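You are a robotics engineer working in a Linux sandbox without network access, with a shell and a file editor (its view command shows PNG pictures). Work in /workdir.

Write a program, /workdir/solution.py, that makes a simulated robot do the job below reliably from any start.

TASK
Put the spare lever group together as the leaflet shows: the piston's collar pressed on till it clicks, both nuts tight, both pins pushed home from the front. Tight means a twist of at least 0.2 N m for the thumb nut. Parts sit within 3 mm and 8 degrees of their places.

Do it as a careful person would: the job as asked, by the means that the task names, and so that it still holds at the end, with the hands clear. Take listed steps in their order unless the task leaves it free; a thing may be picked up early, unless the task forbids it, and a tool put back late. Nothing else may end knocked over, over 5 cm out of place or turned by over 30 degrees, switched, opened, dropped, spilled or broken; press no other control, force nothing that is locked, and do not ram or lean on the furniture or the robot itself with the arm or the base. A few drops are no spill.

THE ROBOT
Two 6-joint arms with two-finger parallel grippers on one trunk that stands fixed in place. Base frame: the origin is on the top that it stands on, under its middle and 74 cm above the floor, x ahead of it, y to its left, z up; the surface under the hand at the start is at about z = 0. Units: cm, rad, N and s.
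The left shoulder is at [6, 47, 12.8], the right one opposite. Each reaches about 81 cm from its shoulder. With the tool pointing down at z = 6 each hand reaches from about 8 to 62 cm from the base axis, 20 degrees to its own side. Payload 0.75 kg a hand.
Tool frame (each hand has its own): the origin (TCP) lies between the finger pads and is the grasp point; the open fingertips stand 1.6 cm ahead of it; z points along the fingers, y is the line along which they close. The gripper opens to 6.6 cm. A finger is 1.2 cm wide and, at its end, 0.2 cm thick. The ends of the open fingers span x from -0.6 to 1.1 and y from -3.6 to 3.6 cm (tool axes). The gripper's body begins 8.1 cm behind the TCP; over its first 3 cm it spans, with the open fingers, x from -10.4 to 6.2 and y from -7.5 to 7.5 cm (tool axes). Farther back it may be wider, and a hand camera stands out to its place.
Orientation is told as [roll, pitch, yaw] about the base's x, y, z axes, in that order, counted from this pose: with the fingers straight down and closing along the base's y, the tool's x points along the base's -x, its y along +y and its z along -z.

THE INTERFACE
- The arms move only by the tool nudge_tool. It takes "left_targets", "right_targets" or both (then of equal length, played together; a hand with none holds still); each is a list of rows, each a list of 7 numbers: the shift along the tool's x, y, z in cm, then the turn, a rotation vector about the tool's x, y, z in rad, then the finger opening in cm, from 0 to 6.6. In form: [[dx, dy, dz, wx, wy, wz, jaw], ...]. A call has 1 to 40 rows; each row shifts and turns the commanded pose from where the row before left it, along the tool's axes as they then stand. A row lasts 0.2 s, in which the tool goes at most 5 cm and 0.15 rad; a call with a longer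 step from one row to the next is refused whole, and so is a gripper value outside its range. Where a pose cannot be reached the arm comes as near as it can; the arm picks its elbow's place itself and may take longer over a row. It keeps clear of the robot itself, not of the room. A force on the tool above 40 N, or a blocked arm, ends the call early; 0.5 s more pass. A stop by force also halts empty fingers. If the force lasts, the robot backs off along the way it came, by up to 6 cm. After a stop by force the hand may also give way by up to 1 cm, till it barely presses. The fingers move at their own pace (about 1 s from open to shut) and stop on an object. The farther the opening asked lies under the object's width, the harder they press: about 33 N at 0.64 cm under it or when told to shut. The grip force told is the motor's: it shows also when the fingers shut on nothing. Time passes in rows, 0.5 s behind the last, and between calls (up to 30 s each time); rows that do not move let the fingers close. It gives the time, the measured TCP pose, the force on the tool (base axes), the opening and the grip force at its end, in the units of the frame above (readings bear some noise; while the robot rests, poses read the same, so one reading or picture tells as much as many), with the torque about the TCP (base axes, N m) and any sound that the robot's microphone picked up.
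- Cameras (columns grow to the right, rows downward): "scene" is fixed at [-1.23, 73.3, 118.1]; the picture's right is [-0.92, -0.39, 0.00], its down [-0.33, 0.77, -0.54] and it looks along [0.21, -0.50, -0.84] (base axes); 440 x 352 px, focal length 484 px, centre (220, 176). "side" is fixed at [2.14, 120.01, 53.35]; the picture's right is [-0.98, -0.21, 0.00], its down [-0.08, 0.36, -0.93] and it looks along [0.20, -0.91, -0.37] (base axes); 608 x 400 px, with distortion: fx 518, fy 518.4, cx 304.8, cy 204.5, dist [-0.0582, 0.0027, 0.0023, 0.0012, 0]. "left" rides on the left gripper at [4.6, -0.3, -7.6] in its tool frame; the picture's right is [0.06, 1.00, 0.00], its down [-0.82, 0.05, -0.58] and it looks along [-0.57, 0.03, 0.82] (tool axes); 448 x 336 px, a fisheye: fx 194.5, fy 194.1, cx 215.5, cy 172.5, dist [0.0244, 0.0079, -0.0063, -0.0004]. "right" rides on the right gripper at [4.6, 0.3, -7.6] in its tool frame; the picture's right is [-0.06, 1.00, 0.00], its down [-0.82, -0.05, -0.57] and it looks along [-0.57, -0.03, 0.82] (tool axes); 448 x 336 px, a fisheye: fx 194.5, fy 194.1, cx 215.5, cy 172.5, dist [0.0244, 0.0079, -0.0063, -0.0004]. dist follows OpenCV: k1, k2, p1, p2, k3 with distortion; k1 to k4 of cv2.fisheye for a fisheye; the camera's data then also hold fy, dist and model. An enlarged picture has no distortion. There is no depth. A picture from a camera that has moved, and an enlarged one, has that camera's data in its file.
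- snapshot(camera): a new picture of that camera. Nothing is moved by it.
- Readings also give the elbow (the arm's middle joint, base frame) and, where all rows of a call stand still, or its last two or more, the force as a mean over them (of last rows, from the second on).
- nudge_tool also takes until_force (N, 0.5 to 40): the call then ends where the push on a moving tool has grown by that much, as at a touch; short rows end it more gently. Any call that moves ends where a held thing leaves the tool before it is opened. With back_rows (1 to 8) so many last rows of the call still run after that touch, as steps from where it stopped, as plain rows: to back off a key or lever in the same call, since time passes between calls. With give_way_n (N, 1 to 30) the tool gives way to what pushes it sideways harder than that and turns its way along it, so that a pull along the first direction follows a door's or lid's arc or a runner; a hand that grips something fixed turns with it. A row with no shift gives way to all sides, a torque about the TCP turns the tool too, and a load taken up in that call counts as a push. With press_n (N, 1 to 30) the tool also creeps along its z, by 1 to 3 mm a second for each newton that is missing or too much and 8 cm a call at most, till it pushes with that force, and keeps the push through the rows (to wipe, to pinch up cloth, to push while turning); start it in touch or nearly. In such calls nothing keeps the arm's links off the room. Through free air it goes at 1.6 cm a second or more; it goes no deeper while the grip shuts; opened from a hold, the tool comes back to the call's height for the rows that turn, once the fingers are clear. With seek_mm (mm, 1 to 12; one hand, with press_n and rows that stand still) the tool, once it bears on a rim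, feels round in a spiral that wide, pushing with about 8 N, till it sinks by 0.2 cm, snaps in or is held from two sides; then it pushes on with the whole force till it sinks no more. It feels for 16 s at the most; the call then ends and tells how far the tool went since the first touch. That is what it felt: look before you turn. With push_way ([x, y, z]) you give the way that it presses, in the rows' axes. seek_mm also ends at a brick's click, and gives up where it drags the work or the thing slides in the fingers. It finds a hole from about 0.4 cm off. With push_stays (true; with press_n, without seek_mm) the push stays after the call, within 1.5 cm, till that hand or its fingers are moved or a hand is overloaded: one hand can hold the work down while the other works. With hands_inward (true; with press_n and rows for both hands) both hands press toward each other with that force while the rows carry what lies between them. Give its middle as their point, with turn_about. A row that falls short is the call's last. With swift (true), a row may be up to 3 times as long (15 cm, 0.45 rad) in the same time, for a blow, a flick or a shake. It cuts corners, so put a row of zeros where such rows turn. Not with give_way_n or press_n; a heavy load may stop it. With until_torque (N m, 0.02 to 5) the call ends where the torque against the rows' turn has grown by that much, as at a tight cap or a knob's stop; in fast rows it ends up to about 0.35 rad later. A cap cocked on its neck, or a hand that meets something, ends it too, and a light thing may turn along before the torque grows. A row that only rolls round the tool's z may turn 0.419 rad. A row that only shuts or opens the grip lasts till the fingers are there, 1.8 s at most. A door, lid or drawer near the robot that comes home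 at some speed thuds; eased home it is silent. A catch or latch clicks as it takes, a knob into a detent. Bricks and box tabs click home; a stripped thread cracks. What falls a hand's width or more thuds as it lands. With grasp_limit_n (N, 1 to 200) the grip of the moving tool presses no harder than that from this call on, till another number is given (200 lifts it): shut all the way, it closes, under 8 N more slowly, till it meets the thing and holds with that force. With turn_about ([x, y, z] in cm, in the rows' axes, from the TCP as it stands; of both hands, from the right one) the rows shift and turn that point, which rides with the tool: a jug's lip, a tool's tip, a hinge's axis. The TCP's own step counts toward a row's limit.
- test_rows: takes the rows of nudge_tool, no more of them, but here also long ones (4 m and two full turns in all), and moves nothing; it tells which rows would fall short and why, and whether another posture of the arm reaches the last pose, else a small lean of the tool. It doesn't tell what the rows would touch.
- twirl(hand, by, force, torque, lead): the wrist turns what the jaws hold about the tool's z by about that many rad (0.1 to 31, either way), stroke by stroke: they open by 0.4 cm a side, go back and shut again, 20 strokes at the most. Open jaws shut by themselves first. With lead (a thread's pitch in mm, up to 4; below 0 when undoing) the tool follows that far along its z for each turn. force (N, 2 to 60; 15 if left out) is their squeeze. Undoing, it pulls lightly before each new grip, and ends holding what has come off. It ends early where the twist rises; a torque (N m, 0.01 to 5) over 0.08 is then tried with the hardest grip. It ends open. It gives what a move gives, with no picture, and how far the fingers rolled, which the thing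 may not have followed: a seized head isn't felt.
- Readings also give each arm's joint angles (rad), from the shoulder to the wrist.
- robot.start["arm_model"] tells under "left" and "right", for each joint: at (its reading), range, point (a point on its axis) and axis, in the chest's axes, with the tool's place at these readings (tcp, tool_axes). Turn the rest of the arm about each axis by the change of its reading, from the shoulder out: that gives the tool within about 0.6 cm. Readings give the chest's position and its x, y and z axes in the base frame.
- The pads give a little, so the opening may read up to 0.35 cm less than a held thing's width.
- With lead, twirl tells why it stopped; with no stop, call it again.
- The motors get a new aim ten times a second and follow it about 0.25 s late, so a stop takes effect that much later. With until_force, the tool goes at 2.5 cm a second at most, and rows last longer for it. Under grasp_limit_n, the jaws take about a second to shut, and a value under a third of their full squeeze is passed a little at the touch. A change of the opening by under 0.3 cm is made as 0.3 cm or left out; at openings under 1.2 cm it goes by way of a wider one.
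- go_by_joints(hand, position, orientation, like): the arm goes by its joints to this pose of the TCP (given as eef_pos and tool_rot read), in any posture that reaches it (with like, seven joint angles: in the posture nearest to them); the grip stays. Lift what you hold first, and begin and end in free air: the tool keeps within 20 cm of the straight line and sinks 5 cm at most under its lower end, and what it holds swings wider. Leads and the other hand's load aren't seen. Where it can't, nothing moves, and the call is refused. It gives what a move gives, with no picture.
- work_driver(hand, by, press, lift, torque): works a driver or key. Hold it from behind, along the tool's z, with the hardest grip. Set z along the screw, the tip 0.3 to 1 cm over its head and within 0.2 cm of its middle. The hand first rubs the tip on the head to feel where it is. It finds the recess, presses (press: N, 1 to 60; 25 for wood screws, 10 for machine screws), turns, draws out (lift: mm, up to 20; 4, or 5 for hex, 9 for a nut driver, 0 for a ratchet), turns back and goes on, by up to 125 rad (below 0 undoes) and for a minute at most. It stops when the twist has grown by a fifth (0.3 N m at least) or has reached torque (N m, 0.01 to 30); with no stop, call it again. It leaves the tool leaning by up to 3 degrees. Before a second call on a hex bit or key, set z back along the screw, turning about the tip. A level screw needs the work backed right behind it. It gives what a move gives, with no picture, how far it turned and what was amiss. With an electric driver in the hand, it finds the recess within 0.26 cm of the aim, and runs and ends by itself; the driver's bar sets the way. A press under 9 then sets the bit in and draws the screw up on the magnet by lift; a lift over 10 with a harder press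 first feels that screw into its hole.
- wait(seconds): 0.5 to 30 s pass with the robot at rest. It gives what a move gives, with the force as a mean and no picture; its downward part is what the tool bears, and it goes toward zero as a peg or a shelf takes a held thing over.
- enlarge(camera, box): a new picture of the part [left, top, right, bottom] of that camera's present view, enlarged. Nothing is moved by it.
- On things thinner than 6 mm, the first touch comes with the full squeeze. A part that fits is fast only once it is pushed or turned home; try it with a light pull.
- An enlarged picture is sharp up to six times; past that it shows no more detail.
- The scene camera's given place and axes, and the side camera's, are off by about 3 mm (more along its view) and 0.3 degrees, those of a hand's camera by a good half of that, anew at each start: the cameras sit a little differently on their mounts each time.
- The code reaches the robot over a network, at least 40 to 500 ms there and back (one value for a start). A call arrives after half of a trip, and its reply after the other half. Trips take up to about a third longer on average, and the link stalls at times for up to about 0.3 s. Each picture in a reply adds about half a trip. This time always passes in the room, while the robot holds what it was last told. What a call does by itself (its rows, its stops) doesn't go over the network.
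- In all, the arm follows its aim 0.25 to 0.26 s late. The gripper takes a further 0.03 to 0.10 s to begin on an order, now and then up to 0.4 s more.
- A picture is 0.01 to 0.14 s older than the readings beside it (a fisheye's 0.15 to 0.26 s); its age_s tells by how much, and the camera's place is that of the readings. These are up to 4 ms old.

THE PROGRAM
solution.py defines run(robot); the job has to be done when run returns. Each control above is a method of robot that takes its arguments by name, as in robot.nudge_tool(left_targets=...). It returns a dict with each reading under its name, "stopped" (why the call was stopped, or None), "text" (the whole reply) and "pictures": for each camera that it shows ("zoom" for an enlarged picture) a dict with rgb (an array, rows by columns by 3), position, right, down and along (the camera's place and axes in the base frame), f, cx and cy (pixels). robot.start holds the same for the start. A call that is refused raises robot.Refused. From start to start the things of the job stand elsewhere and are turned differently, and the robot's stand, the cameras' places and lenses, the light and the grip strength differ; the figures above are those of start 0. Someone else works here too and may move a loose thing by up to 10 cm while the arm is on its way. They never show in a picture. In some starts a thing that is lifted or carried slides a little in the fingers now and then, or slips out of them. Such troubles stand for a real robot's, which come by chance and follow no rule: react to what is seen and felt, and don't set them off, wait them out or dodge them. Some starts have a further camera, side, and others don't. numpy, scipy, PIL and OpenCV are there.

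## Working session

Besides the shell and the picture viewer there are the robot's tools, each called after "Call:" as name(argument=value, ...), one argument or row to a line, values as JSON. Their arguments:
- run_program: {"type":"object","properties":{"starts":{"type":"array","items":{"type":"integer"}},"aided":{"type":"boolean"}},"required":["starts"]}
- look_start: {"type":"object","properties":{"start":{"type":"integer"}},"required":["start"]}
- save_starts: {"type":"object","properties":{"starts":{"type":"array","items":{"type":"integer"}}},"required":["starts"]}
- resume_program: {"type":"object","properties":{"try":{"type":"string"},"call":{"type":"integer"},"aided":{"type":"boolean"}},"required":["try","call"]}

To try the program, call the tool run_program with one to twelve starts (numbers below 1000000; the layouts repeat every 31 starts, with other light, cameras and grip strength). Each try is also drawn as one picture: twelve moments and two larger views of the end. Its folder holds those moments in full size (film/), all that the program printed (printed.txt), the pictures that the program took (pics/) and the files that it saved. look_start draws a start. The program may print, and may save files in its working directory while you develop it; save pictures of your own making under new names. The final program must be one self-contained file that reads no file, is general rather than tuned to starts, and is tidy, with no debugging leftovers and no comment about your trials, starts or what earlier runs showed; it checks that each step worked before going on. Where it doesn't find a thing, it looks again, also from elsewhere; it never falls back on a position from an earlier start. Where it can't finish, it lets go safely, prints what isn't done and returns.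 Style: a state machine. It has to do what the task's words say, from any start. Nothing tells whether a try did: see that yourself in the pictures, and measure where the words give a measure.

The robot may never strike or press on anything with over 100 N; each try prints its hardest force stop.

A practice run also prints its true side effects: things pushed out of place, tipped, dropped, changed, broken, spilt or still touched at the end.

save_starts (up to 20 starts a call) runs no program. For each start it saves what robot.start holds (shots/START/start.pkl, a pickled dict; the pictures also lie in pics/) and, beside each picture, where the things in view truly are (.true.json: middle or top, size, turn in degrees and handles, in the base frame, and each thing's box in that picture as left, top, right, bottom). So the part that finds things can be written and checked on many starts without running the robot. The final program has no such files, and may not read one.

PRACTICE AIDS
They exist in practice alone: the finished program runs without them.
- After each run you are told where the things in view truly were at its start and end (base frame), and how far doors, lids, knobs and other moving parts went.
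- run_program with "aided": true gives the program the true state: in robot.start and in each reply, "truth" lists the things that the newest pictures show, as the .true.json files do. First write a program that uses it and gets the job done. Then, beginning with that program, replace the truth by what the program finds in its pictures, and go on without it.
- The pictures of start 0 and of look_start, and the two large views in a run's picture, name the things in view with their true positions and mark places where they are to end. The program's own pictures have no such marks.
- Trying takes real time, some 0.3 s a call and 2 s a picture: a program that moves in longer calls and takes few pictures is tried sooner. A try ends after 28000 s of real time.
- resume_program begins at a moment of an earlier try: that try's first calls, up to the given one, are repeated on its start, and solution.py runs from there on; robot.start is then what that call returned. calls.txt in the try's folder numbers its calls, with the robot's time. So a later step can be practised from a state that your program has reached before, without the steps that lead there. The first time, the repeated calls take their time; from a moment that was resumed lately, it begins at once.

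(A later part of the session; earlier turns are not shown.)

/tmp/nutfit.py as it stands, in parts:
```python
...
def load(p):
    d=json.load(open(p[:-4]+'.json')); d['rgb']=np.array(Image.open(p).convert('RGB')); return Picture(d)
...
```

```bash
cd /workdir; cat src/i_cell.py src/j_hands.py
```

```text
# ---------------------------------------------------------------- the robot and its table

STILL = [0.0] * 6


class Trouble(Exception):
    """A step did not go as meant."""


class Cell:
    """The robot with what is known of the things before it: moving, looking and gripping."""

    def __init__(self, robot):
        self.robot, self.belief = robot, Belief()
        self.arms = [Arm(name, robot.start, self.belief) for name in ("left", "right")]
        self.fixed_cameras = [Camera(self.belief, name, data) for name, data in robot.start["pictures"].items()
                              if name not in ("left", "right")]
        self.things, self.clutter, self.snapped = [], None, False

    def add(self, kind, pose, cov, holder=None):
        self.things.append(Thing(self.belief, kind, pose, cov, holder))
        return self.things[-1]

    def other(self, arm):
        return self.arms[arm is self.arms[0]]

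    def room(self, arm, without=(), alone=False):
        """All that the arm has to keep clear of; `alone` takes the other arm to be out of the way."""
        solids = [column(4.7, 0, 6), column(3.3, 6, 24)]
        for each in self.arms:
            base = shift(*each.shoulder[:2])
            solids += [column(10.5, 0, 0.9, at=base), column(6.5, 0, 8, at=base), column(5, 8, 18, at=base)]
        solids += [s for t in self.things if not (t in without or t.lost or t is arm.held) for s in t.solids()]
        return Room(solids + ([] if alone else self.other(arm).solids()), self.clutter)

    # moving

    def note(self, reply):
        for arm in self.arms:
            arm.read(reply)
        heard = " ".join(line for line in reply["text"].splitlines() if line.startswith("heard"))
        self.snapped |= "snap" in heard or "click" in heard
        return reply

    def attempt(self, arm, rows, **options):
        """Play rows, with the jaw as it is where they do not set it; tells why the robot stopped, if it did."""
        for first in range(0, len(rows), 40):
            reply = self.note(self.robot.nudge_tool(
                **{arm.name + "_targets": [(row + [arm.jaw])[:7] for row in rows[first:first + 40]]}, **options))
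            if reply["stopped"]:
                arm.forget_aim()
                return reply["stopped"]
        return ""

    def play(self, arm, rows, **options):
        stopped = self.attempt(arm, rows, **options)
        if stopped:
            raise Trouble(f"the {arm.name} arm {stopped}")

    def drive(self, arm, postures, speed, free=True):
        """Move through postures at `speed` cm a row; unless the way is `free`, a shortfall is taken as a touch."""
        before = arm.q
        self.play(arm, arm.rows_through(postures, speed) + [STILL])
        far = np.abs(arm.q - before).max()
        if free or norm(gap(arm.world(), arm.pose_at(postures[-1]))[:3]) < 0.35:
            arm.book(far, free)
        self.belief.loosen(arm, np.eye(6) * 1e-6 * min(1.0, far / 0.5 + 0.01))

    def load_of(self, arm):
        return carry(arm.held.pose, arm.held.kind.points) if arm.held else NO_LOAD

    def travel(self, arm, goal):
        """Go to a posture in free air."""
        postures = route(arm, goal, max(arm.width, arm.jaw), self.room(arm), self.load_of(arm))
        if postures is None:
            raise Trouble(f"no free way for the {arm.name} arm")
        if len(postures) > 1:
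            self.drive(arm, postures[:-1], 3.2)
        if postures:
            self.drive(arm, postures[-1:], 2.5)

    def miss(self, arm, goal, point, way):
        """How far `point` (in the tool's frame) is off its goal across and along `way`, and the turn that is left."""
        here = arm.world()
        off = carry(goal, point) - carry(here, point)
        return norm(off - way * (off @ way)), float(off @ way), norm(gap(here, goal)[3:])

    def step(self, arm, goal, point, way, along, speed, free):
        q = arm.reach(goal, 0.1)
        if q is None:
            raise Trouble(f"out of the {arm.name} arm's reach")
        if np.abs(q - arm.q).max() < 0.05:
            q = arm.step_toward(goal, point, way, along)
        self.drive(arm, [q], speed, free)

    def settle(self, arm, goal, point=PINCH, way=-UP, tolerance=0.08, slack=0.2, tries=5, speed=0.6):
        """Correct the tool's pose till `point` is within `tolerance` of its goal, and within `slack` along `way`."""
        for _ in range(tries):
            across, along, turn = self.miss(arm, goal, point, way)
            if across < tolerance and abs(along) < slack and turn < 0.012 + 0.05 * tolerance:
                break
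            self.step(arm, goal, point, way, 0.6 * slack, speed, True)

    def ease(self, arm, goal, step, point=PINCH):
        """Go straight to a pose in corrected steps, unless something holds the tool back; tells how far is left."""
        first, last = arm.world() @ shift(*point), goal @ shift(*point)
        line = last[:3, 3] - first[:3, 3]
        way, count = unit(line), max(1, int(math.ceil(norm(line) / step - 0.2)))
        for done in range(1, count + 3):
            pose = blend(first, last, min(1.0, done / count)) @ shift(*-np.array(point))
            self.step(arm, pose, point, way, 0.07, 0.35, False)
            short = self.miss(arm, pose, point, way)[1]
            if short > 0.45 or done >= count and short < 0.12:
                break
        return self.miss(arm, goal, point, way)[1]

    def shove(self, arm, way, distance):
        """Move the arm's aim straight on, whatever holds the tool; tells how far the tool went."""
        before, aim = carry(arm.world(), PINCH), arm.pose_at(arm.aim + arm.offsets)
        goal = arm_angles(arm.shoulder, shift(*way * distance) @ aim) - arm.offsets
        rows = rows_between([arm.pose_at(q) for q in np.linspace(arm.aim, goal, int(abs(distance) / 0.2) + 2)])
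        arm.aim = goal
        self.play(arm, rows + [STILL] * 3)
        return float((carry(arm.world(), PINCH) - before) @ way)

    def set_jaw(self, arm, width, rows=1, **options):
        arm.jaw = float(np.clip(width, 0, JAW_MAX))
        self.play(arm, [STILL] * rows, **options)

    # looking

    def picture(self, camera, points=None, least=90):
        """A new picture; enlarged round these points, if there are any."""
        if points is None:
            picture = Picture(self.robot.snapshot(camera=camera.name)["pictures"][camera.name])
        else:
            lens = camera.lens
            uv = lens.project(carry(inv(camera.world()), points))
            low, high = uv.min(0) - 8, uv.max(0) + 8
            grow = np.maximum(least - (high - low), 0) / 2
            limits = ((lens.centre - (130, 170), lens.centre + (130, 110)) if lens.lens == "fisheye"
                      else ((0, 0), (lens.width, lens.height)))
            low = np.clip(low - grow, np.maximum(limits[0], 0), np.subtract(limits[1], least))
            high = np.clip(high + grow, low + least, limits[1])
            reply = self.robot.enlarge(camera=camera.name, box=[int(v) for v in (*low, *high)])
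            picture = Picture(reply["pictures"]["zoom"])
        if camera.holder:
            camera.holder.read_pose(picture.pose @ inv(camera.told))
        return picture

    def blockers(self, camera, thing):
        """What may hide a part of this thing from the camera, in the camera's axes."""
        back = inv(camera.world())
        found = []
        if camera.holder:
            found.append((inv(camera.pose), finger_body(camera.holder.width)))
        aim = carry(back, thing.middle())
        for other in self.things:
            spot = carry(back, other.middle())
            apart = math.acos(np.clip(unit(aim) @ unit(spot), -1, 1))
            sizes = sum(math.asin(min(1.0, t.kind.radius / norm(p))) for t, p in ((thing, aim), (other, spot)))
            if other is not thing and not other.lost and apart < sizes + 0.05:
                found.append((back @ other.world(), other.body()))
        return found

    def measure(self, picture, camera, thing, least=0.36):
        """Fit a thing to the picture near where it is believed to be, and learn from that; None if it isn't there."""
        expected = self.belief.expect(camera, thing, thing.kind.radius)
        fit = locate(picture, thing.body(), *expected[:2], self.blockers(camera, thing))
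        if fit is None or fit.count < 20 or fit.score < least:
            return None
        off = gap(expected[0], fit.pose)
        if off @ np.linalg.solve(expected[1], off) > 40:
            return None
        self.belief.learn(expected, fit)
        return fit

    def measure_fingers(self, arm):
        """Learn how the camera sits on the hand from where it sees the fingertips."""
        tips = carry(arm.world(), [(x, y * (arm.width / 2 + 1.5), z) for x, z in ((-1.5, 0), (1.5, 1.6)) for y in (1, -1)])
        picture = self.picture(arm.camera, tips)
        expected = self.belief.expect(arm.camera, arm.fingers, 4.0)
        fit = locate(picture, finger_body(arm.width), *expected[:2])
        if fit and fit.score > 0.55:
            self.belief.learn(expected, fit)


# ---------------------------------------------------------------- taking, carrying and setting down

SOFT_GRIP_N = 4.0
LOAD_SAG = (0, 0.3, 0.25, 0, 0.15, 0)
HEAD_TOP = np.array([(x, y, z) for x, z in ((-5.6, 15.8), (3.5, 9.1), (-3.5, 9.1)) for y in (-1, 1)] + [
    (0, y, z) for y in (-5.8, 5.8) for z in (9.1, 11.5)])


class Hands(Cell):
    """The cell with the skills that all parts need."""

    def rooms(self, thing):
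        return {arm: self.room(arm, [thing], alone=True) for arm in self.arms}

    def park(self, arm):
        rest = arm_angles(arm.shoulder, frame(DOWNWARD, (22, arm.shoulder[1], 32)))
        if np.abs(arm.q - rest).max() > 0.1:
            self.travel(arm, rest)

    def look(self, arm, things, points=None):
        """Measure things in one picture from the hand; gives a fit or None for each."""
        if points is None:
            points = np.vstack([carry(t.world(), HEAD_TOP) if t.kind is HEAD else t.points() for t in things])
        picture = self.picture(arm.camera, points, 190 if things[0].kind is NUT else 90)
        return [self.measure(picture, arm.camera, thing) for thing in things]

    def look_at_load(self, arm, others=(), points=None):
        """See how the part lies in the fingers now, with other things in the same picture."""
        self.belief.loosen(arm.held, np.diag([0.06, 0.01, 0.06, 0.004, 0.015, 0.004]) ** 2)
        fits = self.look(arm, [arm.held, *others], points)
        if fits[0] is None:
            self.belief.loosen(arm.held, np.diag([0.4, 0.03, 0.4, 0.02, 0.15, 0.03]) ** 2)
            fits[0] = self.look(arm, [arm.held])[0]
        if fits[0] is None:
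            raise Trouble(f"the {arm.held.kind.name} is not seen in the hand")
        return fits[1:]

    def follow(self, arm, way, speed=1.2):
        if way:
            self.drive(arm, way, speed)

    def come_over(self, arm, tool, height, near):
        """Bring the empty hand to stand over a pose, in free air."""
        way = way_out(arm, tool, UP * height, arm.jaw, self.room(arm, near))
        if way is None:
            raise Trouble(f"no way for the {arm.name} hand to the {near[0].kind.name}")
        self.travel(arm, way[-1])

    def take(self, thing, move):
        """Come down on a part, looking at it twice, grip it and lift it into free air."""
        arm, grip, kind = move.arm, move.grip, thing.kind
        room = self.room(arm, [thing], alone=True)

        def tool():
            return thing.world() @ move.take.turn @ grip.pose

        def back():
            return way_off(kind, thing.world(), grip, thing.holder)

        self.park(self.other(arm))
        self.set_jaw(arm, wide_for(grip))
        way = way_out(arm, tool(), back(), arm.jaw, room, rise=4.0) or move.take.way
        self.travel(arm, way[-1])
        for closer in (True, False):
            self.belief.loosen(thing, spread(0.1, 0.0, 0.0, 0.01 * bool(kind.symmetry)))
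            if self.look(arm, [thing])[0] is None:
                raise Trouble(f"the {kind.name} is not where it was")
            if closer:
                self.settle(arm, shift(*back()) @ tool(), tolerance=0.3, slack=0.5, tries=2, speed=1.2)
        self.settle(arm, shift(*back()) @ tool(), way=-unit(back()), tolerance=0.12, slack=0.4)
        if self.ease(arm, tool(), 0.9) > 0.35:
            raise Trouble(f"the fingers met something beside the {kind.name}")
        self.settle(arm, tool(), tolerance=0.16, slack=0.17, tries=2)
        out, holder = back(), thing.holder
        self.play(arm, arm.rows_to_rest())
        self.set_jaw(arm, 0.0, grasp_limit_n=SOFT_GRIP_N if kind is SEAL else 200)
        if not -0.6 < arm.width - grip.width < 0.3:
            raise Trouble(f"the grip on the {kind.name} is {arm.width:.2f} cm wide")
        pose = inv(arm.world()) @ thing.world() @ move.take.turn
        pose[1, 3] = inv(grip.pose)[1, 3]
        thing.put(pose, np.diag([0.12, 0.04, 0.12, 0.015, 0.04, 0.02]) ** 2, arm)
        arm.held, arm.grip_width = thing, max(arm.width, grip.width)
        arm.doubt_aim(LOAD_SAG)
        if kind is PIN and holder:
            self.draw_out(arm, holder, unit(out))
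            out = UP
        way = way_out(arm, arm.world(), out, arm.width, room, self.load_of(arm))
        if way is None:
            raise Trouble(f"no way to lift the {kind.name}")
        self.follow(arm, way[1:], 0.8)
        self.look_at_load(arm)

    def draw_out(self, arm, holder, way):
        """Pull the held pin from its hole till the tip is seen to be clear, since a light holder may follow it."""
        pin = arm.held
        mouth = inv(holder.world()) @ pin.world()
        for _ in range(4):
            left = 3.2 - (pin.world() - holder.world() @ mouth)[:3, 3] @ way
            if left < 0.3:
                return
            self.ease(arm, shift(*way * left - UP * 0.04) @ arm.world(), 0.7)
            self.belief.loosen(holder, spread(0.5, 0, 0, 0.03))
            self.look_at_load(arm, [holder], np.vstack([pin.points(), carry(holder.world() @ mouth, CUBE * 2.5)]))
        raise Trouble("the pin does not come out")

    def let_go(self, arm, place, turn, cov):
        """Open the fingers a little, and draw the hand back into free air."""
        thing = arm.held
        self.set_jaw(arm, arm.grip_width + 0.8, rows=3, grasp_limit_n=200)
        arm.held = None
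        arm.doubt_aim(LOAD_SAG)
        thing.put(place.pose @ turn, cov, place.holder)
        self.withdraw(arm, place.way(), [thing])

    def withdraw(self, arm, axis, near):
        """Back off along an axis till the fingers are past the things that they are `near`, then go up."""
        ends = carry(arm.world(), PINCH)
        past = max(float(((t.points() - ends) @ axis).max()) for t in near) + 0.6
        room = self.room(arm, near)
        for distance in (past, 1.5, 0.5):
            way = way_out(arm, arm.world(), axis * max(0.5, min(distance, past)), arm.width, room, rise=2.0)
            if way:
                return self.follow(arm, way[1:], 1.0)
        raise Trouble(f"no way out for the {arm.name} hand")

    def bring(self, arm, place, guides=()):
        """Carry the held part to the start of its way in, and through each gate; gives the turn that it has there."""
        thing, kind = arm.held, arm.held.kind
        stand = stand_to_leave(arm, kind, place, Grip(inv(thing.pose), arm.width, 0), self.room(arm, alone=True), 30.0)
        if stand is None:
            raise Trouble(f"the {kind.name} cannot be brought to its place in this grip")
        self.park(self.other(arm))
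        self.travel(arm, stand.way[-1])

        def tool(distance):
            return place.world(distance) @ stand.turn @ inv(thing.pose)

        def lead():
            return carry(thing.pose, LEADS.get(kind, (0, 0, 0)))

        def passes(gate):
            self.look_at_load(arm, guides)
            self.settle(arm, tool(gate + 0.35), lead(), -place.way())
            if self.ease(arm, tool(max(gate - 0.65, place.drop)), 1.2, lead()) < 0.3:
                return True
            self.step(arm, tool(gate + 0.5), lead(), place.way(), 0.1, 0.4, True)
            return False

        self.look_at_load(arm, guides)
        self.settle(arm, tool(place.back), lead(), -place.way(), tolerance=0.25, slack=0.3, tries=2, speed=1.0)
        for gate in place.gates:
            if self.miss(arm, tool(gate + 0.5), lead(), -place.way())[1] > 0.6:
                self.ease(arm, tool(gate + 0.5), 1.0, lead())
            if not any(passes(gate) for _ in range(5)):
                raise Trouble(f"the {kind.name} does not go in")
        if self.miss(arm, tool(place.drop), lead(), -place.way())[1] > 0.12:
            self.ease(arm, tool(place.drop), 0.8, lead())
        return stand.turn


LEADS = {PIN: (0, 0, 2.5), LEVER: (POST_X / 2, 0, -0.8)}
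```

```bash
cd /workdir; cat src/k_fit.py dev/harness.py dev/x1.py dev/x5.py dev/build.py dev/off.py
```

```text
# ---------------------------------------------------------------- pressing, screwing and pinning

NUT_SEAT_Z, NUT_GRIP_Z, NUT_JAW = 10.6, 11.4, 3.25
NUT_SINK = 0.125 / (2 * math.pi)  # cm for each rad
TIGHT_TWIST, FULL_TWIST, ROLL_FRICTION = 0.2, 0.34, 0.04  # N m


def roll_rows(angle, most):
    count = int(math.ceil(abs(angle) / most))
    return [[0.0] * 5 + [angle / count]] * count


class Strokes:
    """How an arm stands on a nut at the start of each stroke, and how far it can roll from there."""

    def __init__(self, nut, arm, q, span):
        self.nut, self.arm, self.span = nut, arm, span
        self.axes = nut.holder.world()[:3, :3].T @ arm.pose_at(q)[:3, :3]

    def tool(self, height=0.0):
        x, y, z = self.nut.pose[:3, 3]
        ends = np.array([x, y, max(NUT_GRIP_Z, z + 0.45) + height])
        return self.nut.holder.world() @ frame(self.axes, ends - self.axes @ ON_ROLL_AXIS)


class Fitter(Hands):
    """The skills that make the parts fast."""

    def push_home(self, arm, way, most=37.0):
        """Push on in short steps till a snap is heard or the force has reached `most`."""
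        self.snapped, beyond = False, 0.0
        while beyond < 4.5 and norm(arm.force) < most and not self.snapped:
            step = 0.4 if 0.5 < beyond and norm(arm.force) < most - 10 else 0.25
            beyond = max(0.0, beyond + step - self.shove(arm, way, step))
        self.shove(arm, way, -beyond)
        return self.snapped

    def press_collar(self, collar, piston):
        """Press on the collar's boss with the fingertips on both sides of the rod."""
        seat = piston.world() @ shift(z=3.2)
        options = []
        for arm in self.arms:
            room = self.room(arm, [collar, piston], alone=True)
            for lean in (0, 5, -5, 10, -10, 15, -15):
                grip = pinch((0, 0, 1.6), 1.8, lean)
                stand = best_stand(arm, seat, COLLAR, grip, UP * 8.5, 1.9, room, False)
                if stand:
                    options.append((stand.cost + (lean / 10) ** 2, arm, grip, stand))
        if not options:
            raise Trouble("no way to press the collar")
        _, arm, grip, stand = min(options, key=lambda o: o[0])

        def tool(height):
            return shift(z=height) @ piston.world() @ shift(z=3.2) @ stand.turn @ grip.pose

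        self.park(self.other(arm))
        self.set_jaw(arm, 3.4, rows=3)
        self.travel(arm, stand.way[-1])
        self.look(arm, [piston.holder, piston])
        self.settle(arm, tool(8.5), tolerance=0.2, slack=0.4, tries=3)
        self.ease(arm, tool(5.2), 1.5)
        self.set_jaw(arm, 1.85, rows=4)
        self.look(arm, [piston.holder, piston])
        self.settle(arm, tool(5.0))
        self.ease(arm, tool(0.5), 0.7)
        clicked = self.push_home(arm, -UP)
        self.ease(arm, tool(3.0), 1.5)
        self.set_jaw(arm, 3.4, rows=3)
        self.withdraw(arm, UP, [piston])
        return clicked

    def turning_stand(self, arm, nut):
        """The arm's posture at the start of a stroke on a nut, and the roll that there is room for; or None."""
        spot = carry(nut.holder.world(), (*nut.pose[:2, 3], NUT_GRIP_Z))
        room = self.room(arm, [nut], alone=True)
        tool = frame(rot_z(math.atan2(*(spot - arm.shoulder)[1::-1])) @ DOWNWARD, spot + UP * PINCH[2])
        q = leaned_into_reach(arm, shift(z=1.8) @ tool, spot + UP * 1.8)
        q = None if q is None else arm.reach(shift(z=-1.8) @ arm.pose_at(q))
        if q is None:
            return None
        rolls = np.arange(-2.7, 2.71, 0.05)
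        free = [elbow_room(arm, np.r_[q[:5], roll], NUT_JAW, room) > 0.3 for roll in rolls]
        runs = [list(run) for fine, run in itertools.groupby(range(len(rolls)), free.__getitem__) if fine]
        if not runs:
            return None
        run = max(runs, key=lambda r: len(r) - 3 * abs(rolls[r].mean()))
        return np.r_[q[:5], rolls[run[0]]], min(rolls[run[-1]] - rolls[run[0]], 2.0)

    def start_nut(self, arm, place, turn):
        """Press the held nut onto its stud till it is seen to sit on the thread."""
        nut, head = arm.held, place.holder

        def tool(distance):
            return place.world(distance) @ turn @ inv(nut.pose)

        for _ in range(5):
            self.look_at_load(arm, [head])
            self.settle(arm, tool(0.7), nut.pose[:3, 3], tolerance=0.06)
            self.ease(arm, tool(0.0), 0.8, nut.pose[:3, 3])
            for _ in range(2):
                self.shove(arm, -UP, 0.4)
            self.play(arm, arm.rows_to_rest())
            self.belief.loosen(nut, np.diag([0.1, 0.01, 0.1, 0.004, 0.04, 0.004]) ** 2)
            self.look_at_load(arm, [head])
            off = gap(place.world(), nut.world())[:3]
            if norm(off[:2]) < 0.2 and off[2] < 0.17:
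                return
            self.step(arm, tool(0.9), nut.pose[:3, 3], UP, 0.1, 0.4, True)
        raise Trouble("the thumb nut does not start on its stud")

    def grasp_nut(self, nut):
        """Put the open fingers round a nut on its stud, at the start of a stroke."""
        stands = [(arm, *stand) for arm in self.arms for stand in [self.turning_stand(arm, nut)] if stand]
        if not stands:
            raise Trouble("no room to turn the thumb nut")
        strokes = Strokes(nut, *max(stands, key=lambda s: s[2] + 4 * tilt_of(s[0].pose_at(s[1]))))
        arm = strokes.arm
        self.park(self.other(arm))
        self.set_jaw(arm, NUT_JAW, rows=2)
        self.come_over(arm, strokes.tool(), 1.8, [nut])
        self.watch_nut(strokes)
        self.settle(arm, strokes.tool(1.8), ON_ROLL_AXIS, tolerance=0.12, slack=0.4)
        if self.ease(arm, strokes.tool(), 0.9, ON_ROLL_AXIS) > 0.4:
            raise Trouble("the fingers met something beside the thumb nut")
        return strokes

    def watch_nut(self, strokes):
        nut = strokes.nut
        self.belief.loosen(nut.holder, spread(0.1, 0, 0, 0.01))
        self.belief.loosen(nut, spread(0, 0.15, 0, 0))
        if not all(self.look(strokes.arm, [nut.holder, nut])):
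            raise Trouble("the thumb nut is not seen on its stud")

    def centre_on_nut(self, strokes):
        self.settle(strokes.arm, strokes.tool(), ON_ROLL_AXIS, tolerance=0.14, slack=0.25, tries=3)

    def run_down(self, strokes):
        """Turn a nut with a light grip, which cannot drag the head, till it is about to meet the cover."""
        arm, nut, span = strokes.arm, strokes.nut, strokes.span
        shut = [row + [0.0] for row in [STILL, *roll_rows(span, 0.4), STILL]]
        stalls = 0
        while nut.pose[2, 3] > NUT_SEAT_Z + 0.13 and stalls < 3:
            before = nut.pose[2, 3]
            count = int(np.clip((before - NUT_SEAT_Z - 0.08) / NUT_SINK / span, 1, 7 / span))
            for _ in range(count):
                self.centre_on_nut(strokes)
                self.play(arm, arm.rows_to_rest() + shut + [STILL] * 2 + roll_rows(-span, 0.4) + [STILL],
                          grasp_limit_n=6.0 + 5 * stalls)
            self.watch_nut(strokes)
            stalls += before - nut.pose[2, 3] < 0.3 * count * span * NUT_SINK

    def tighten(self, strokes):
        """Turn a nut with the hardest grip till it bears, then pull it up; gives the twist that it took."""
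        arm = strokes.arm

        def grip():
            self.centre_on_nut(strokes)
            self.play(arm, arm.rows_to_rest() + [STILL + [0.0]], grasp_limit_n=200)
            arm.jaw = 0.0
            return arm.q[5]

        def release(roll):
            arm.aim[5] = arm.reading[5]
            self.set_jaw(arm, NUT_JAW, rows=3)
            self.drive(arm, [np.r_[arm.q[:5], roll]], 2.0)

        for _ in range(int(20 / strokes.span)):
            roll = grip()
            bears = self.attempt(arm, roll_rows(strokes.span, 0.06), until_torque=0.18)
            release(roll)
            if bears:
                roll, twists = grip(), [0.0]
                while len(twists) < 7 and sum(twists[-2:]) / 2 < FULL_TWIST:
                    self.play(arm, roll_rows(0.1, 0.05) + [STILL] * 2)
                    twists.append(-float(arm.moment @ arm.world()[:3, 2]))
                say('TWISTS', np.array(twists), nuts())
                release(roll)
                twist = max(np.convolve(twists, (0.5, 0.5), "valid")) - ROLL_FRICTION
                if twist > TIGHT_TWIST:
                    return twist
            self.watch_nut(strokes)
        raise Trouble("the thumb nut does not come tight")
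import pickle, time, os, sys, traceback, functools
from PIL import Image
np.set_printoptions(suppress=True,linewidth=200,precision=2)
class G: n=0; log=None; truth={}; t=0; depth=0; cpu=0; pics=0; t0=time.time(); last=None; calls=[]
def say(*a):
    if G.log is None: G.log=open('log.txt','w')
    print(f'{G.n:4d} {G.t:6.1f}',' '*G.depth,*a,file=G.log,flush=True)
NAMES={'spare group head':HEAD,'parts board':BOARD,'cylinder liner':LINER,'piston':PISTON,'piston seal':SEAL,'spacer ring':SPACER,'piston collar':COLLAR,'cylinder cover':COVER,'thumb nut':NUT,'hand lever':LEVER,'cross pin':PIN}
CENTRE={HEAD:(4,0,7.9),BOARD:(0,0,2.41),LINER:(0,0,3.2),PISTON:(0,0,6.4),SEAL:(0,0,.4),SPACER:(0,0,.4),COLLAR:(0,0,.8),COVER:(0,0,.5),NUT:(0,0,.8),LEVER:(5.42,0,0),PIN:(0,0,.45)}
def all_truths(robot):
    import glob,json
    T=truth_list(robot.start); c=[t['centre'] for t in T if t['name']=='spare group head']
    for i in range(31):
        S=list({(t['name'],tuple(t['centre'])):t for f in glob.glob(f'/workdir/shots/{i}/pics/*.true.json') for t in json.load(open(f))['things']}.values())
        if c and any(t['centre']==c[0] for t in S): return S
    return T
def truth_list(r):
    t=r.get('truth')
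    if isinstance(t,dict): t=t.get('things',[])
    return t or []
def true_pose(t):
    k=NAMES[t['name']]; M=flat(*t['centre'],math.radians(t['yaw']))
    if k is PIN: M=M@ALONG_Y
    return M@shift(*-np.array(CENTRE[k]))
def versus(thing):
    c=carry(thing.world(),CENTRE[thing.kind]); ts=[t for t in truth_list(G.last or {}) if NAMES.get(t['name']) is thing.kind]
    if not ts: return ''
    t=min(ts,key=lambda t:norm(c-t['centre']))
    return f"err {c-t['centre']} tilt {math.degrees(tilt_of(thing.world())):.1f}/{t['tilt']} yaw {math.degrees(yaw_of(thing.world())):.1f}/{t['yaw']}"
class Tap:
    def __init__(s,robot): s.r=robot; s.start=robot.start; s.Refused=robot.Refused
    def __getattr__(s,name):
        f=getattr(s.r,name)
        def call(**k):
            r=f(**k); G.n+=1; G.t=r.get('t',G.t)
            if truth_list(r): G.last=r
            G.calls.append((G.n,name,k,{a:b for a,b in r.items() if a not in('pictures','text')}))
            if name in('enlarge','snapshot'): return r
            h=k.get('hand') or ('left' if 'left_targets' in k else 'right')
            rows=k.get(h+'_targets',[]); o={a:b for a,b in k.items() if 'targets' not in a}
            extra=[l for l in r['text'].splitlines() if not l.startswith(('t:','left','right','chest','truth'))]
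            if h+'_eef_pos' in r: say('.',name[:5],h[0],len(rows),o or '','pos',np.array(r[h+'_eef_pos']),'F',np.array(r[h+'_wrist_force']),'M',np.array(r[h+'_moment']),'w',r[h+'_width'],r[h+'_finger_force'],str(extra)[:400] if extra else '',[(t['centre'][2],t['tilt']) for t in truth_list(r) if t['name'] in DEV.get('watch',())] or '')
            else: say('.',name,r['text'][:400])
            if name not in ('nudge_tool','wait'): say('   ',{a:b for a,b in r.items() if not a.startswith(('left','right','chest','truth','text','pictures'))})
            return r
        return call
    def __reduce__(s): return (str,('robot',))
def draw(pic,body,pose,blockers,im=None,col=(0,255,255)):
    im=pic.rgb.copy() if im is None else im
    p,t,_=edge_samples(pic,body,pose,blockers,5,1500)
    if len(p):
        uv,n,_=project_edges(pic,pose,p,t); sure=match_edges(pic,uv,n,1.0)[2]
        for (u,v),k in zip(uv,sure): cv2.circle(im,(int(round(u*16)),int(round(v*16))),10,col if k>0.4 else (255,0,255),-1,cv2.LINE_AA,4)
    return im
def short(a):
    if isinstance(a,(Arm,Camera,Kind)): return a.name
    if isinstance(a,Thing): return a.kind.name
    if isinstance(a,(float,np.floating)): return f'{a:.2f}'
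    if isinstance(a,(int,str,bool)): return str(a)
    return '_'
def traced(cls,*names):
    for name in names:
        if not hasattr(cls,name): continue
        def make(f,name):
            def g(self,*a,**k):
                say(name+'('+','.join(map(short,a))+')'); G.depth+=1
                try: r=f(self,*a,**k)
                finally: G.depth-=1
                if isinstance(r,(float,bool,str)): say(' ->',short(r))
                return r
            return g
        setattr(cls,name,make(getattr(cls,name),name))
_locate=locate
def locate(*a,**k):
    G.fit=_locate(*a,**k); return G.fit
_measure=Cell.measure
def measure(self,pic,cam,thing,*a,**k):
    t0=time.process_time(); before=thing.world(); rel=self.belief.expect(cam,thing,thing.kind.radius); bl=self.blockers(cam,thing); G.fit=None
    fit=_measure(self,pic,cam,thing,*a,**k); f=fit or G.fit; sd=np.sqrt(np.diag(rel[1]))
    if f:
        off=gap(rel[0],f.pose)
        say('  see',thing.kind.name,'OK' if fit else 'REJECTED',f'score {f.score:.2f} n {f.count} chi {off@np.linalg.solve(rel[1],off):.1f} off',off[:3],np.degrees(off[3:]).round(1),f'sd {sd[:3].max():.2f}',versus(thing),f'cpu {time.process_time()-t0:.1f}')
    else: say('  see',thing.kind.name,'NONE')
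    if DEV.get('draw',1):
        pic.over=draw(pic,thing.body(),f.pose if f else rel[0],bl,getattr(pic,'over',None),(0,255,255) if fit else (255,255,0))
        Image.fromarray(pic.over).save(f'v{G.n:04d}.jpg',quality=88)
    return fit
Cell.measure=measure
_settle=Cell.settle
def settle(self,arm,goal,point=PINCH,way=-UP,*a,**k):
    r=_settle(self,arm,goal,point,way,*a,**k); m=self.miss(arm,goal,point,way)
    say(f'  settled across {m[0]:.2f} along {m[1]:.2f} turn {math.degrees(m[2]):.1f} band',np.degrees(arm.band)); return r
Cell.settle=settle
traced(Cell,'travel','ease')
traced(Hands,'take','bring','let_go','park','withdraw')
def checkpoint(obj,name):
    import types; m=sys.modules.setdefault(__name__,types.ModuleType(__name__)); m.__dict__.update(globals())
    pickle.dump((G.n,obj),open(f'ck_{name}.pkl','wb')); say('CHECKPOINT',name,G.n)
Kind.__reduce__=lambda k:(kind_named,(k.name,))
def kind_named(name): return next(k for k in NAMES.values() if k.name==name)
class Loader(pickle.Unpickler):
    def find_class(s,m,n): return globals()[n] if n in globals() and not m.startswith(('numpy','builtins')) else super().find_class(m,n)
def restore(path,tap):
    G.n,obj=Loader(open(path,'rb')).load(); return obj
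def aided_things(cell,truths):
    out={}
    for t in truths:
        k=NAMES.get(t['name'])
        if k and not any(norm(carry(x.world(),CENTRE[k])-t['centre'])<1 for x in out.get(k,[])):
            cov=spread(0.15,0.02,0.003,0.02 if k.symmetry else 0.001) if k is not PIN else spread(.1,.1,.02,.02)
            out.setdefault(k,[]).append(cell.add(k,true_pose(t),cov))
    if BOARD not in out: out[BOARD]=[cell.add(BOARD,out[COVER][0].pose@inv(ON_BOARD[0][1]),spread(.2,.02,.003,.02))]
    return out
class BoxClutter:
    def __init__(s,truths):
        S=[]
        for t in truths:
            if t['name'] in NAMES: continue
            M=flat(*t['centre'],math.radians(t['yaw'])); x,y,z=np.array(t['size'])/2
            if 'leaflet' in t['name']: S.append(block(-x,x,-y+2,y,-z,z,at=M))
            else: S.append(block(-x,x,-y,y,-z,z,at=M))
        s.room=Room(S,table=False)
    def distance(s,p): return s.room.distance(p,10.)

_mf=Cell.measure_fingers
def measure_fingers(self,arm):
    G.fit=None; _mf(self,arm); f=G.fit
    say('  fingers',arm.name,f and f'score {f.score:.2f}','mount',gap(arm.camera.told,arm.camera.pose)*(1,1,1,57,57,57),'sd',np.sqrt(np.diag(self.belief.cov)[arm.camera.slot])[:3])
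    if f and DEV.get('draw',1): Image.fromarray(draw(G.pic,finger_body(arm.width),f.pose,[])).save(f'v{G.n:04d}.jpg',quality=88)
Cell.measure_fingers=measure_fingers
_picture=Cell.picture
def picture(self,*a,**k):
    G.pic=_picture(self,*a,**k); return G.pic
Cell.picture=picture
def finish():
    pickle.dump(G.calls,open('calls.pkl','wb'))
    print('calls',G.n,'t',G.t,'real',round(time.time()-G.t0),'cpu',round(time.process_time()))
def seats(head):
    pin=lambda x: Place(head,shift(x,-0.84,PIVOT_Z)@ALONG_Y,3.1,0.0,[2.5],np.array([0,-1.,0]))
    return [(LINER,Place(head,shift(z=3.2),6.5,1.15,[5.92])),(PISTON,Place(head,shift(z=3.0),7.2,0.05,[6.6])),
      (SEAL,Place(head,shift(z=3.8),12.6,5.75,[12.0,5.8])),(SPACER,Place(head,shift(z=4.6),11.8,4.9,[11.2,5.0])),(SEAL,Place(head,shift(z=5.4),11.0,4.15,[10.4,4.2])),
      (COLLAR,Place(head,shift(z=6.2),10.2,4.4,[9.6,7.8])),(COVER,Place(head,shift(z=9.6),6.8,1.2,[6.2,1.92]))]
traced(Fitter,'push_home','press_collar')
def begin(tap):
    cell=Fitter(tap); T=all_truths(tap); G.last=tap.start
    W=aided_things(cell,T); cell.clutter=BoxClutter(T)
    head=W[HEAD][0]
    for arm in cell.arms:
        for w in (6.6,3,1.2):
            cell.set_jaw(arm,w,rows=4); cell.measure_fingers(arm)
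        cell.set_jaw(arm,6.6,rows=4)
        for t in [head,W[BOARD][0]]+W[LINER]+W[COVER]:
            if arm.camera.lens.shows(arm.camera.lens.project(carry(inv(arm.camera.world()),t.middle())),60): cell.look(arm,[t])
        say(arm.name,np.degrees(arm.offsets))
    return cell,W,[]
def put(cell,thing,place,guides):
    while True:
        t0=time.process_time(); move=first_move(thing,place,cell.rooms(thing))
        say('PLAN',thing.kind.name,move.arm.name,f'cost {move.cost:.2f} grip {move.grip.cost:.2f} direct {move.place is place} cpu {time.process_time()-t0:.1f}')
        try: cell.take(thing,move)
        except Trouble as e:
            print('TROUBLE',e); say('TROUBLE',e); G.fails=getattr(G,'fails',0)+1
            if G.fails>3: raise
            move.arm.held=None; cell.set_jaw(move.arm,6.6,rows=4); cell.withdraw(move.arm,UP,[thing])
            r=cell.robot.snapshot(camera=move.arm.name); r2=cell.robot.snapshot(camera='scene')
            ts=[t for t in truth_list(r)+truth_list(r2) if NAMES.get(t['name']) is thing.kind]
            t=min(ts,key=lambda t:norm(thing.middle()-t['centre'])); thing.put(true_pose(t),spread(.15,.02,.003,.02)); continue
        g=guides if move.place is place else []
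        turn=cell.bring(move.arm,move.place,g)
        cell.let_go(move.arm,move.place,turn,spread(.04,.3,.01,.02))
        cell.look(move.arm,g+[thing])
        if move.place is place: return
def run(robot):
    tap=Tap(robot)
    try:
        if 'ck' in DEV: cell,W,done=restore(DEV['ck'],tap); cell.robot=tap
        else: cell,W,done=begin(tap)
        head=W[HEAD][0]
        for i,(kind,place) in list(enumerate(seats(head)))[len(done):DEV.get('steps',99)]:
            thing=W[kind].pop(0)
            put(cell,thing,place,[head]+done[1:2]); done.append(thing)
            if kind is COLLAR: print('click',cell.press_collar(thing,done[1]))
            try: checkpoint((cell,W,done),str(i))
            except Exception as e: say('ck failed',e)
    except Exception:
        say(traceback.format_exc()); print(traceback.format_exc()[-400:])
    finish()
def tr(name): return [(t['centre'],t['yaw'],t['tilt']) for t in truth_list(G.last) if name in t['name']]
def run(robot):
    tap=Tap(robot)
    try:
        cell,W,done=restore(DEV['ck'],tap); cell.robot=tap; G.last=robot.start; head=W[HEAD][0]; lever=done[-1]
        for x in (POST_X,0):
            pin=W[PIN].pop(0); pin.put(inv(W[BOARD][0].world())@pin.world(),spread(.05,.05,.01,.01),W[BOARD][0])
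            place=Place(lever,shift(x,-0.84,0)@ALONG_Y,3.2,0.0,[2.5],np.array([0,-1.,0]))
            move=first_move(pin,place,cell.rooms(pin)); arm=move.arm; say('PLAN',arm.name,move.cost,move.grip.cost,move.place is place)
            cell.take(pin,move); checkpoint((cell,W,done,pin,arm),f'p{x}')
            turn=cell.bring(arm,place,[lever]); print(tr('pin'),tr('head'))
            print(cell.push_home(arm,-place.way(),15),tr('pin'),tr('head'))
            cell.let_go(arm,place,turn,spread(.1,.1,.01,.01)); cell.look(arm,[lever,pin])
        checkpoint((cell,W,done),'z')
    except Exception:
        say(traceback.format_exc()); print(traceback.format_exc()[-400:])
    finish()
"""python3 dev/build.py [experiment.py] [KEY=value ...]: builds solution.py; with no arguments the clean one."""
import sys,glob
src=''.join(open(f).read().rstrip('\n')+'\n\n\n' for f in sorted(glob.glob('/workdir/src/*.py'))).rstrip('\n')+'\n'
args=sys.argv[1:]
if args:
    opts={a.split('=')[0]:eval(a.split('=',1)[1]) for a in args if '=' in a}
    src+='\nDEV = '+repr(opts)+'\n'+open('/workdir/dev/harness.py').read()
    for a in args:
        if a.endswith('.py'): src+='\n'+open('/workdir/dev/'+a).read()
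open('/workdir/solution.py','w').write(src)
compile(src,'solution.py','exec'); print(len(src.splitlines()),'lines')
"""Offline planning on saved starts."""
import sys,glob,json,pickle,time
src=''.join(open(f).read()+'\n\n' for f in sorted(glob.glob('/workdir/src/*.py')))
DEV={'draw':0}
exec(compile(src,'src','exec')); exec(open('/workdir/dev/harness.py').read())
G.log=open('/tmp/off.log','w')
class Fake:
    def __init__(s,i): s.start=pickle.load(open(f'/workdir/shots/{i}/start.pkl','rb'))
def truths(i):
    return list({(t['name'],tuple(t['centre'])):t for f in glob.glob(f'/workdir/shots/{i}/pics/*.true.json') for t in json.load(open(f))['things']}.values())
```

```bash
cd /workdir; ls shots/3 shots/3/pics; cat dev/mont.py; python3 - <<'E'
import json
for t in json.load(open('/workdir/shots/0/pics/000_scene.true.json'))['things']: print(t)
E
```

```text
shots/3:
pics
start.pkl

shots/3/pics:
000_left.json
000_left.png
000_left.true.json
000_right.json
000_right.png
000_right.true.json
000_scene.json
000_scene.png
000_scene.true.json
000_side.json
000_side.png
000_side.true.json
import sys
from PIL import Image, ImageDraw
def mont(files,out,cols=3,size=560,rot=False):
    ims=[Image.open(f).convert('RGB') if isinstance(f,str) else Image.fromarray(f) for f in files]
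    rows=(len(ims)+cols-1)//cols
    o=Image.new('RGB',(cols*size,rows*size))
    for i,im in enumerate(ims):
        s=size/max(im.size); im=im.resize((int(im.width*s),int(im.height*s)),Image.LANCZOS)
        if rot: im=im.rotate(180)
        ImageDraw.Draw(im).text((3,3),files[i].split('/')[-1] if isinstance(files[i],str) else str(i),fill=(255,255,0))
        o.paste(im,((i%cols)*size,(i//cols)*size))
    o.save(out)
if __name__=='__main__':
    mont(sys.argv[4:],sys.argv[1],int(sys.argv[2]),abs(int(sys.argv[3])),int(sys.argv[3])<0)
{'name': 'spare group head', 'centre': [27.0, 6.0, 7.9], 'size': [21.2, 11.6, 15.8], 'yaw': 89.0, 'tilt': 0, 'foot_top_z': [0.0, 15.8], 'box': [188, 128, 253, 210]}
{'name': 'cylinder liner', 'centre': [47.2, 15.1, 3.2], 'size': [6.0, 6.0, 6.4], 'yaw': 58.0, 'tilt': 0, 'foot_top_z': [0.0, 6.4], 'box': [130, 166, 154, 195]}
{'name': 'piston', 'centre': [42.8, 34.7, 6.4], 'size': [4.7, 4.7, 12.8], 'yaw': -104.0, 'tilt': 0, 'foot_top_z': [0.0, 12.8], 'box': [113, 227, 133, 259]}
{'name': 'piston seal', 'centre': [23.0, 31.2, 0.4], 'size': [4.8, 4.8, 0.8], 'yaw': -112.0, 'tilt': 0, 'foot_top_z': [0.0, 0.8], 'box': [189, 257, 207, 276]}
{'name': 'piston seal', 'centre': [28.5, 39.6, 0.4], 'size': [4.8, 4.8, 0.8], 'yaw': -136.0, 'tilt': 0, 'foot_top_z': [0.0, 0.8], 'box': [155, 278, 174, 297]}
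{'name': 'spacer ring', 'centre': [39.2, 6.1, 0.4], 'size': [4.6, 4.6, 0.8], 'yaw': 13.0, 'tilt': 0, 'foot_top_z': [0.0, 0.8], 'box': [175, 164, 191, 179]}
{'name': 'cylinder cover', 'centre': [29.2, -18.7, 2.3], 'size': [5.8, 11.6, 1.0], 'yaw': -63.0, 'tilt': 0, 'foot_top_z': [1.8, 2.8], 'box': [227, 108, 265, 126]}
{'name': 'hand lever', 'centre': [42.4, -19.5, 3.9], 'size': [22.8, 2.2, 2.2], 'yaw': -63.0, 'tilt': 0, 'foot_top_z': [2.8, 5.0], 'box': [203, 72, 212, 120]}
{'name': 'cross pin', 'centre': [36.0, -26.0, 3.4], 'size': [1.4, 1.4, 4.1], 'yaw': -63.0, 'tilt': 91, 'foot_top_z': [2.6, 4.1]}
{'name': 'cross pin', 'centre': [38.2, -30.4, 3.4], 'size': [1.4, 1.4, 4.1], 'yaw': -63.0, 'tilt': 91, 'foot_top_z': [2.6, 4.1]}
{'name': 'piston collar', 'centre': [34.5, 25.3, 0.8], 'size': [4.4, 4.4, 1.6], 'yaw': -52.0, 'tilt': 0, 'foot_top_z': [0.0, 1.6], 'box': [160, 225, 176, 240]}
{'name': 'thumb nut', 'centre': [26.9, -29.9, 1.6], 'size': [2.6, 2.6, 1.6], 'yaw': -63.0, 'tilt': 0, 'foot_top_z': [0.8, 2.4], 'box': [261, 91, 269, 100]}
{'name': 'thumb nut', 'centre': [31.8, -35.2, 1.6], 'size': [2.6, 2.6, 1.6], 'yaw': 98.0, 'tilt': 0, 'foot_top_z': [0.8, 2.4], 'box': [253, 76, 261, 85]}
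{'name': 'parts board', 'centre': [34.3, -23.4, 2.4], 'size': [23.0, 26.0, 4.8], 'yaw': -63.0, 'tilt': 0, 'foot_top_z': [0.0, 4.8], 'box': [211, 73, 281, 136]}
{'name': 'lever group leaflet', 'centre': [64.3, 2.2, 13.3], 'size': [42.0, 19.3, 26.5], 'yaw': -91.0, 'tilt': 0, 'foot_top_z': [0.0, 26.5], 'box': [30, 20, 173, 201]}
{'name': 'mill crank', 'centre': [41.6, 49.2, 16.3], 'size': [10.6, 2.6, 3.8], 'yaw': -90.0, 'tilt': 0, 'foot_top_z': [14.4, 18.2], 'box': [73, 255, 100, 303]}
```

View /workdir/start0/pics/000_scene.png

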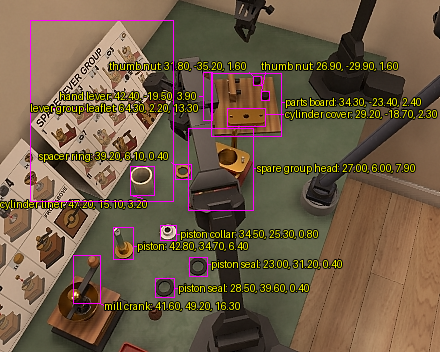

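```bash
cd /workdir; python3 dev/mont.py /tmp/m.png 4 440 $(for i in 1 2 5 7 11 13 17 19 22 25 27 30; do echo shots/$i/pics/000_scene.png; done); python3 - <<'E'
import pickle,numpy as np
for i in range(0,31):
    s=pickle.load(open(f'/workdir/shots/{i}/start.pkl','rb')); p=s['pictures']['scene']
    print(i,np.round(p['position']),p['rgb'].shape[:2],round(p['f']),p.get('model'),'side' in s['pictures'],np.round(s['left_eef_pos']),np.round(s['right_eef_pos']))
E
python3 - <<'E'
import json,glob
from PIL import Image
for f in sorted(glob.glob('/workdir/runs/038*/pics/*zoom*.png'))[:4]: print(f,Image.open(f).size)
E
```

```text
0 [ -1.  73. 118.] (352, 440) 484 None True [35.  7. 24.] [ 32. -27.  29.]
1 [-18.  83. 111.] (352, 440) 484 None True [34.  8. 24.] [ 31. -17.  24.]
2 [-18.  64. 118.] (352, 440) 484 None True [35.  7. 24.] [ 33. -26.  28.]
3 [-17. -37.  99.] (352, 440) 365 None True [40. 47. 20.] [ 27. -32.  37.]
4 [-20. -42.  82.] (352, 440) 418 None True [34.  8. 24.] [ 32. -27.  24.]
5 [-13.  56.  92.] (352, 440) 402 None True [40. 47. 28.] [ 33. -40.  29.]
6 [-3. 54. 95.] (352, 440) 429 None True [40. 47. 27.] [ 39. -40.  28.]
7 [-8. 45. 95.] (352, 440) 484 None True [40. 47. 24.] [ 33. -36.  24.]
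8 [-2. 49. 99.] (352, 440) 378 None True [40. 47. 20.] [ 29. -37.  35.]
9 [-29.  65. 120.] (352, 440) 484 None True [40. 47. 30.] [ 34. -48.  30.]
10 [-28. -51.  82.] (352, 440) 428 None True [34.  9. 24.] [ 35. -24.  24.]
11 [62. 42. 90.] (352, 440) 339 None True [34. 10. 24.] [ 28. -22.  31.]
12 [ 59. -47.  83.] (352, 440) 355 None True [27. 11. 29.] [ 30. -19.  27.]
13 [-11.  93. 102.] (352, 440) 484 None True [30. 47. 32.] [ 27. -23.  33.]
14 [-19.  67. 124.] (352, 440) 484 None True [40. 47. 21.] [ 32. -49.  33.]
15 [63. 34. 89.] (352, 440) 377 None True [29.  3. 24.] [ 29. -30.  31.]
16 [47. 76. 65.] (352, 440) 468 None True [29.  2. 24.] [ 35. -23.  24.]
17 [-26. -48.  89.] (352, 440) 377 None True [30. 47. 33.] [ 30. -42.  34.]
18 [-41.  97. 131.] (352, 440) 484 None True [29.  3. 24.] [ 27. -22.  32.]
19 [-11.  92. 103.] (352, 440) 484 None True [40. 47. 29.] [ 31. -28.  30.]
20 [-21.  61. 113.] (352, 440) 484 None True [29.  1. 24.] [ 33. -26.  24.]
21 [-25.  95.  98.] (352, 440) 484 None True [35.  6. 24.] [ 34. -24.  24.]
22 [-22.  65.  72.] (352, 440) 484 None True [29.  2. 24.] [ 29. -21.  28.]
23 [-4. 55. 91.] (352, 440) 375 None True [40. 47. 30.] [ 33. -38.  30.]
24 [-11.  38.  96.] (352, 440) 455 None True [40. 47. 20.] [ 28. -36.  37.]
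25 [-17.  53.  86.] (352, 440) 429 None True [40. 47. 28.] [ 35. -37.  28.]
26 [-37.  52.  66.] (352, 440) 480 None True [29.  2. 24.] [ 33. -40.  29.]
27 [ 55. 104.  85.] (352, 440) 484 None True [35.  7. 24.] [ 34. -25.  24.]
28 [-10.  49.  93.] (352, 440) 463 None True [40. 47. 20.] [ 27. -32.  35.]
29 [-14.  58.  90.] (352, 440) 398 None True [40. 47. 20.] [ 28. -38.  37.]
30 [-22.  71. 118.] (352, 440) 484 None True [31. 18. 24.] [ 33. -12.  24.]
/workdir/runs/038_start0/pics/665_zoom.png (448, 448)
/workdir/runs/038_start0/pics/669_zoom.png (448, 448)
/workdir/runs/038_start0/pics/671_zoom.png (448, 448)
/workdir/runs/038_start0/pics/682_zoom.png (448, 448)
```

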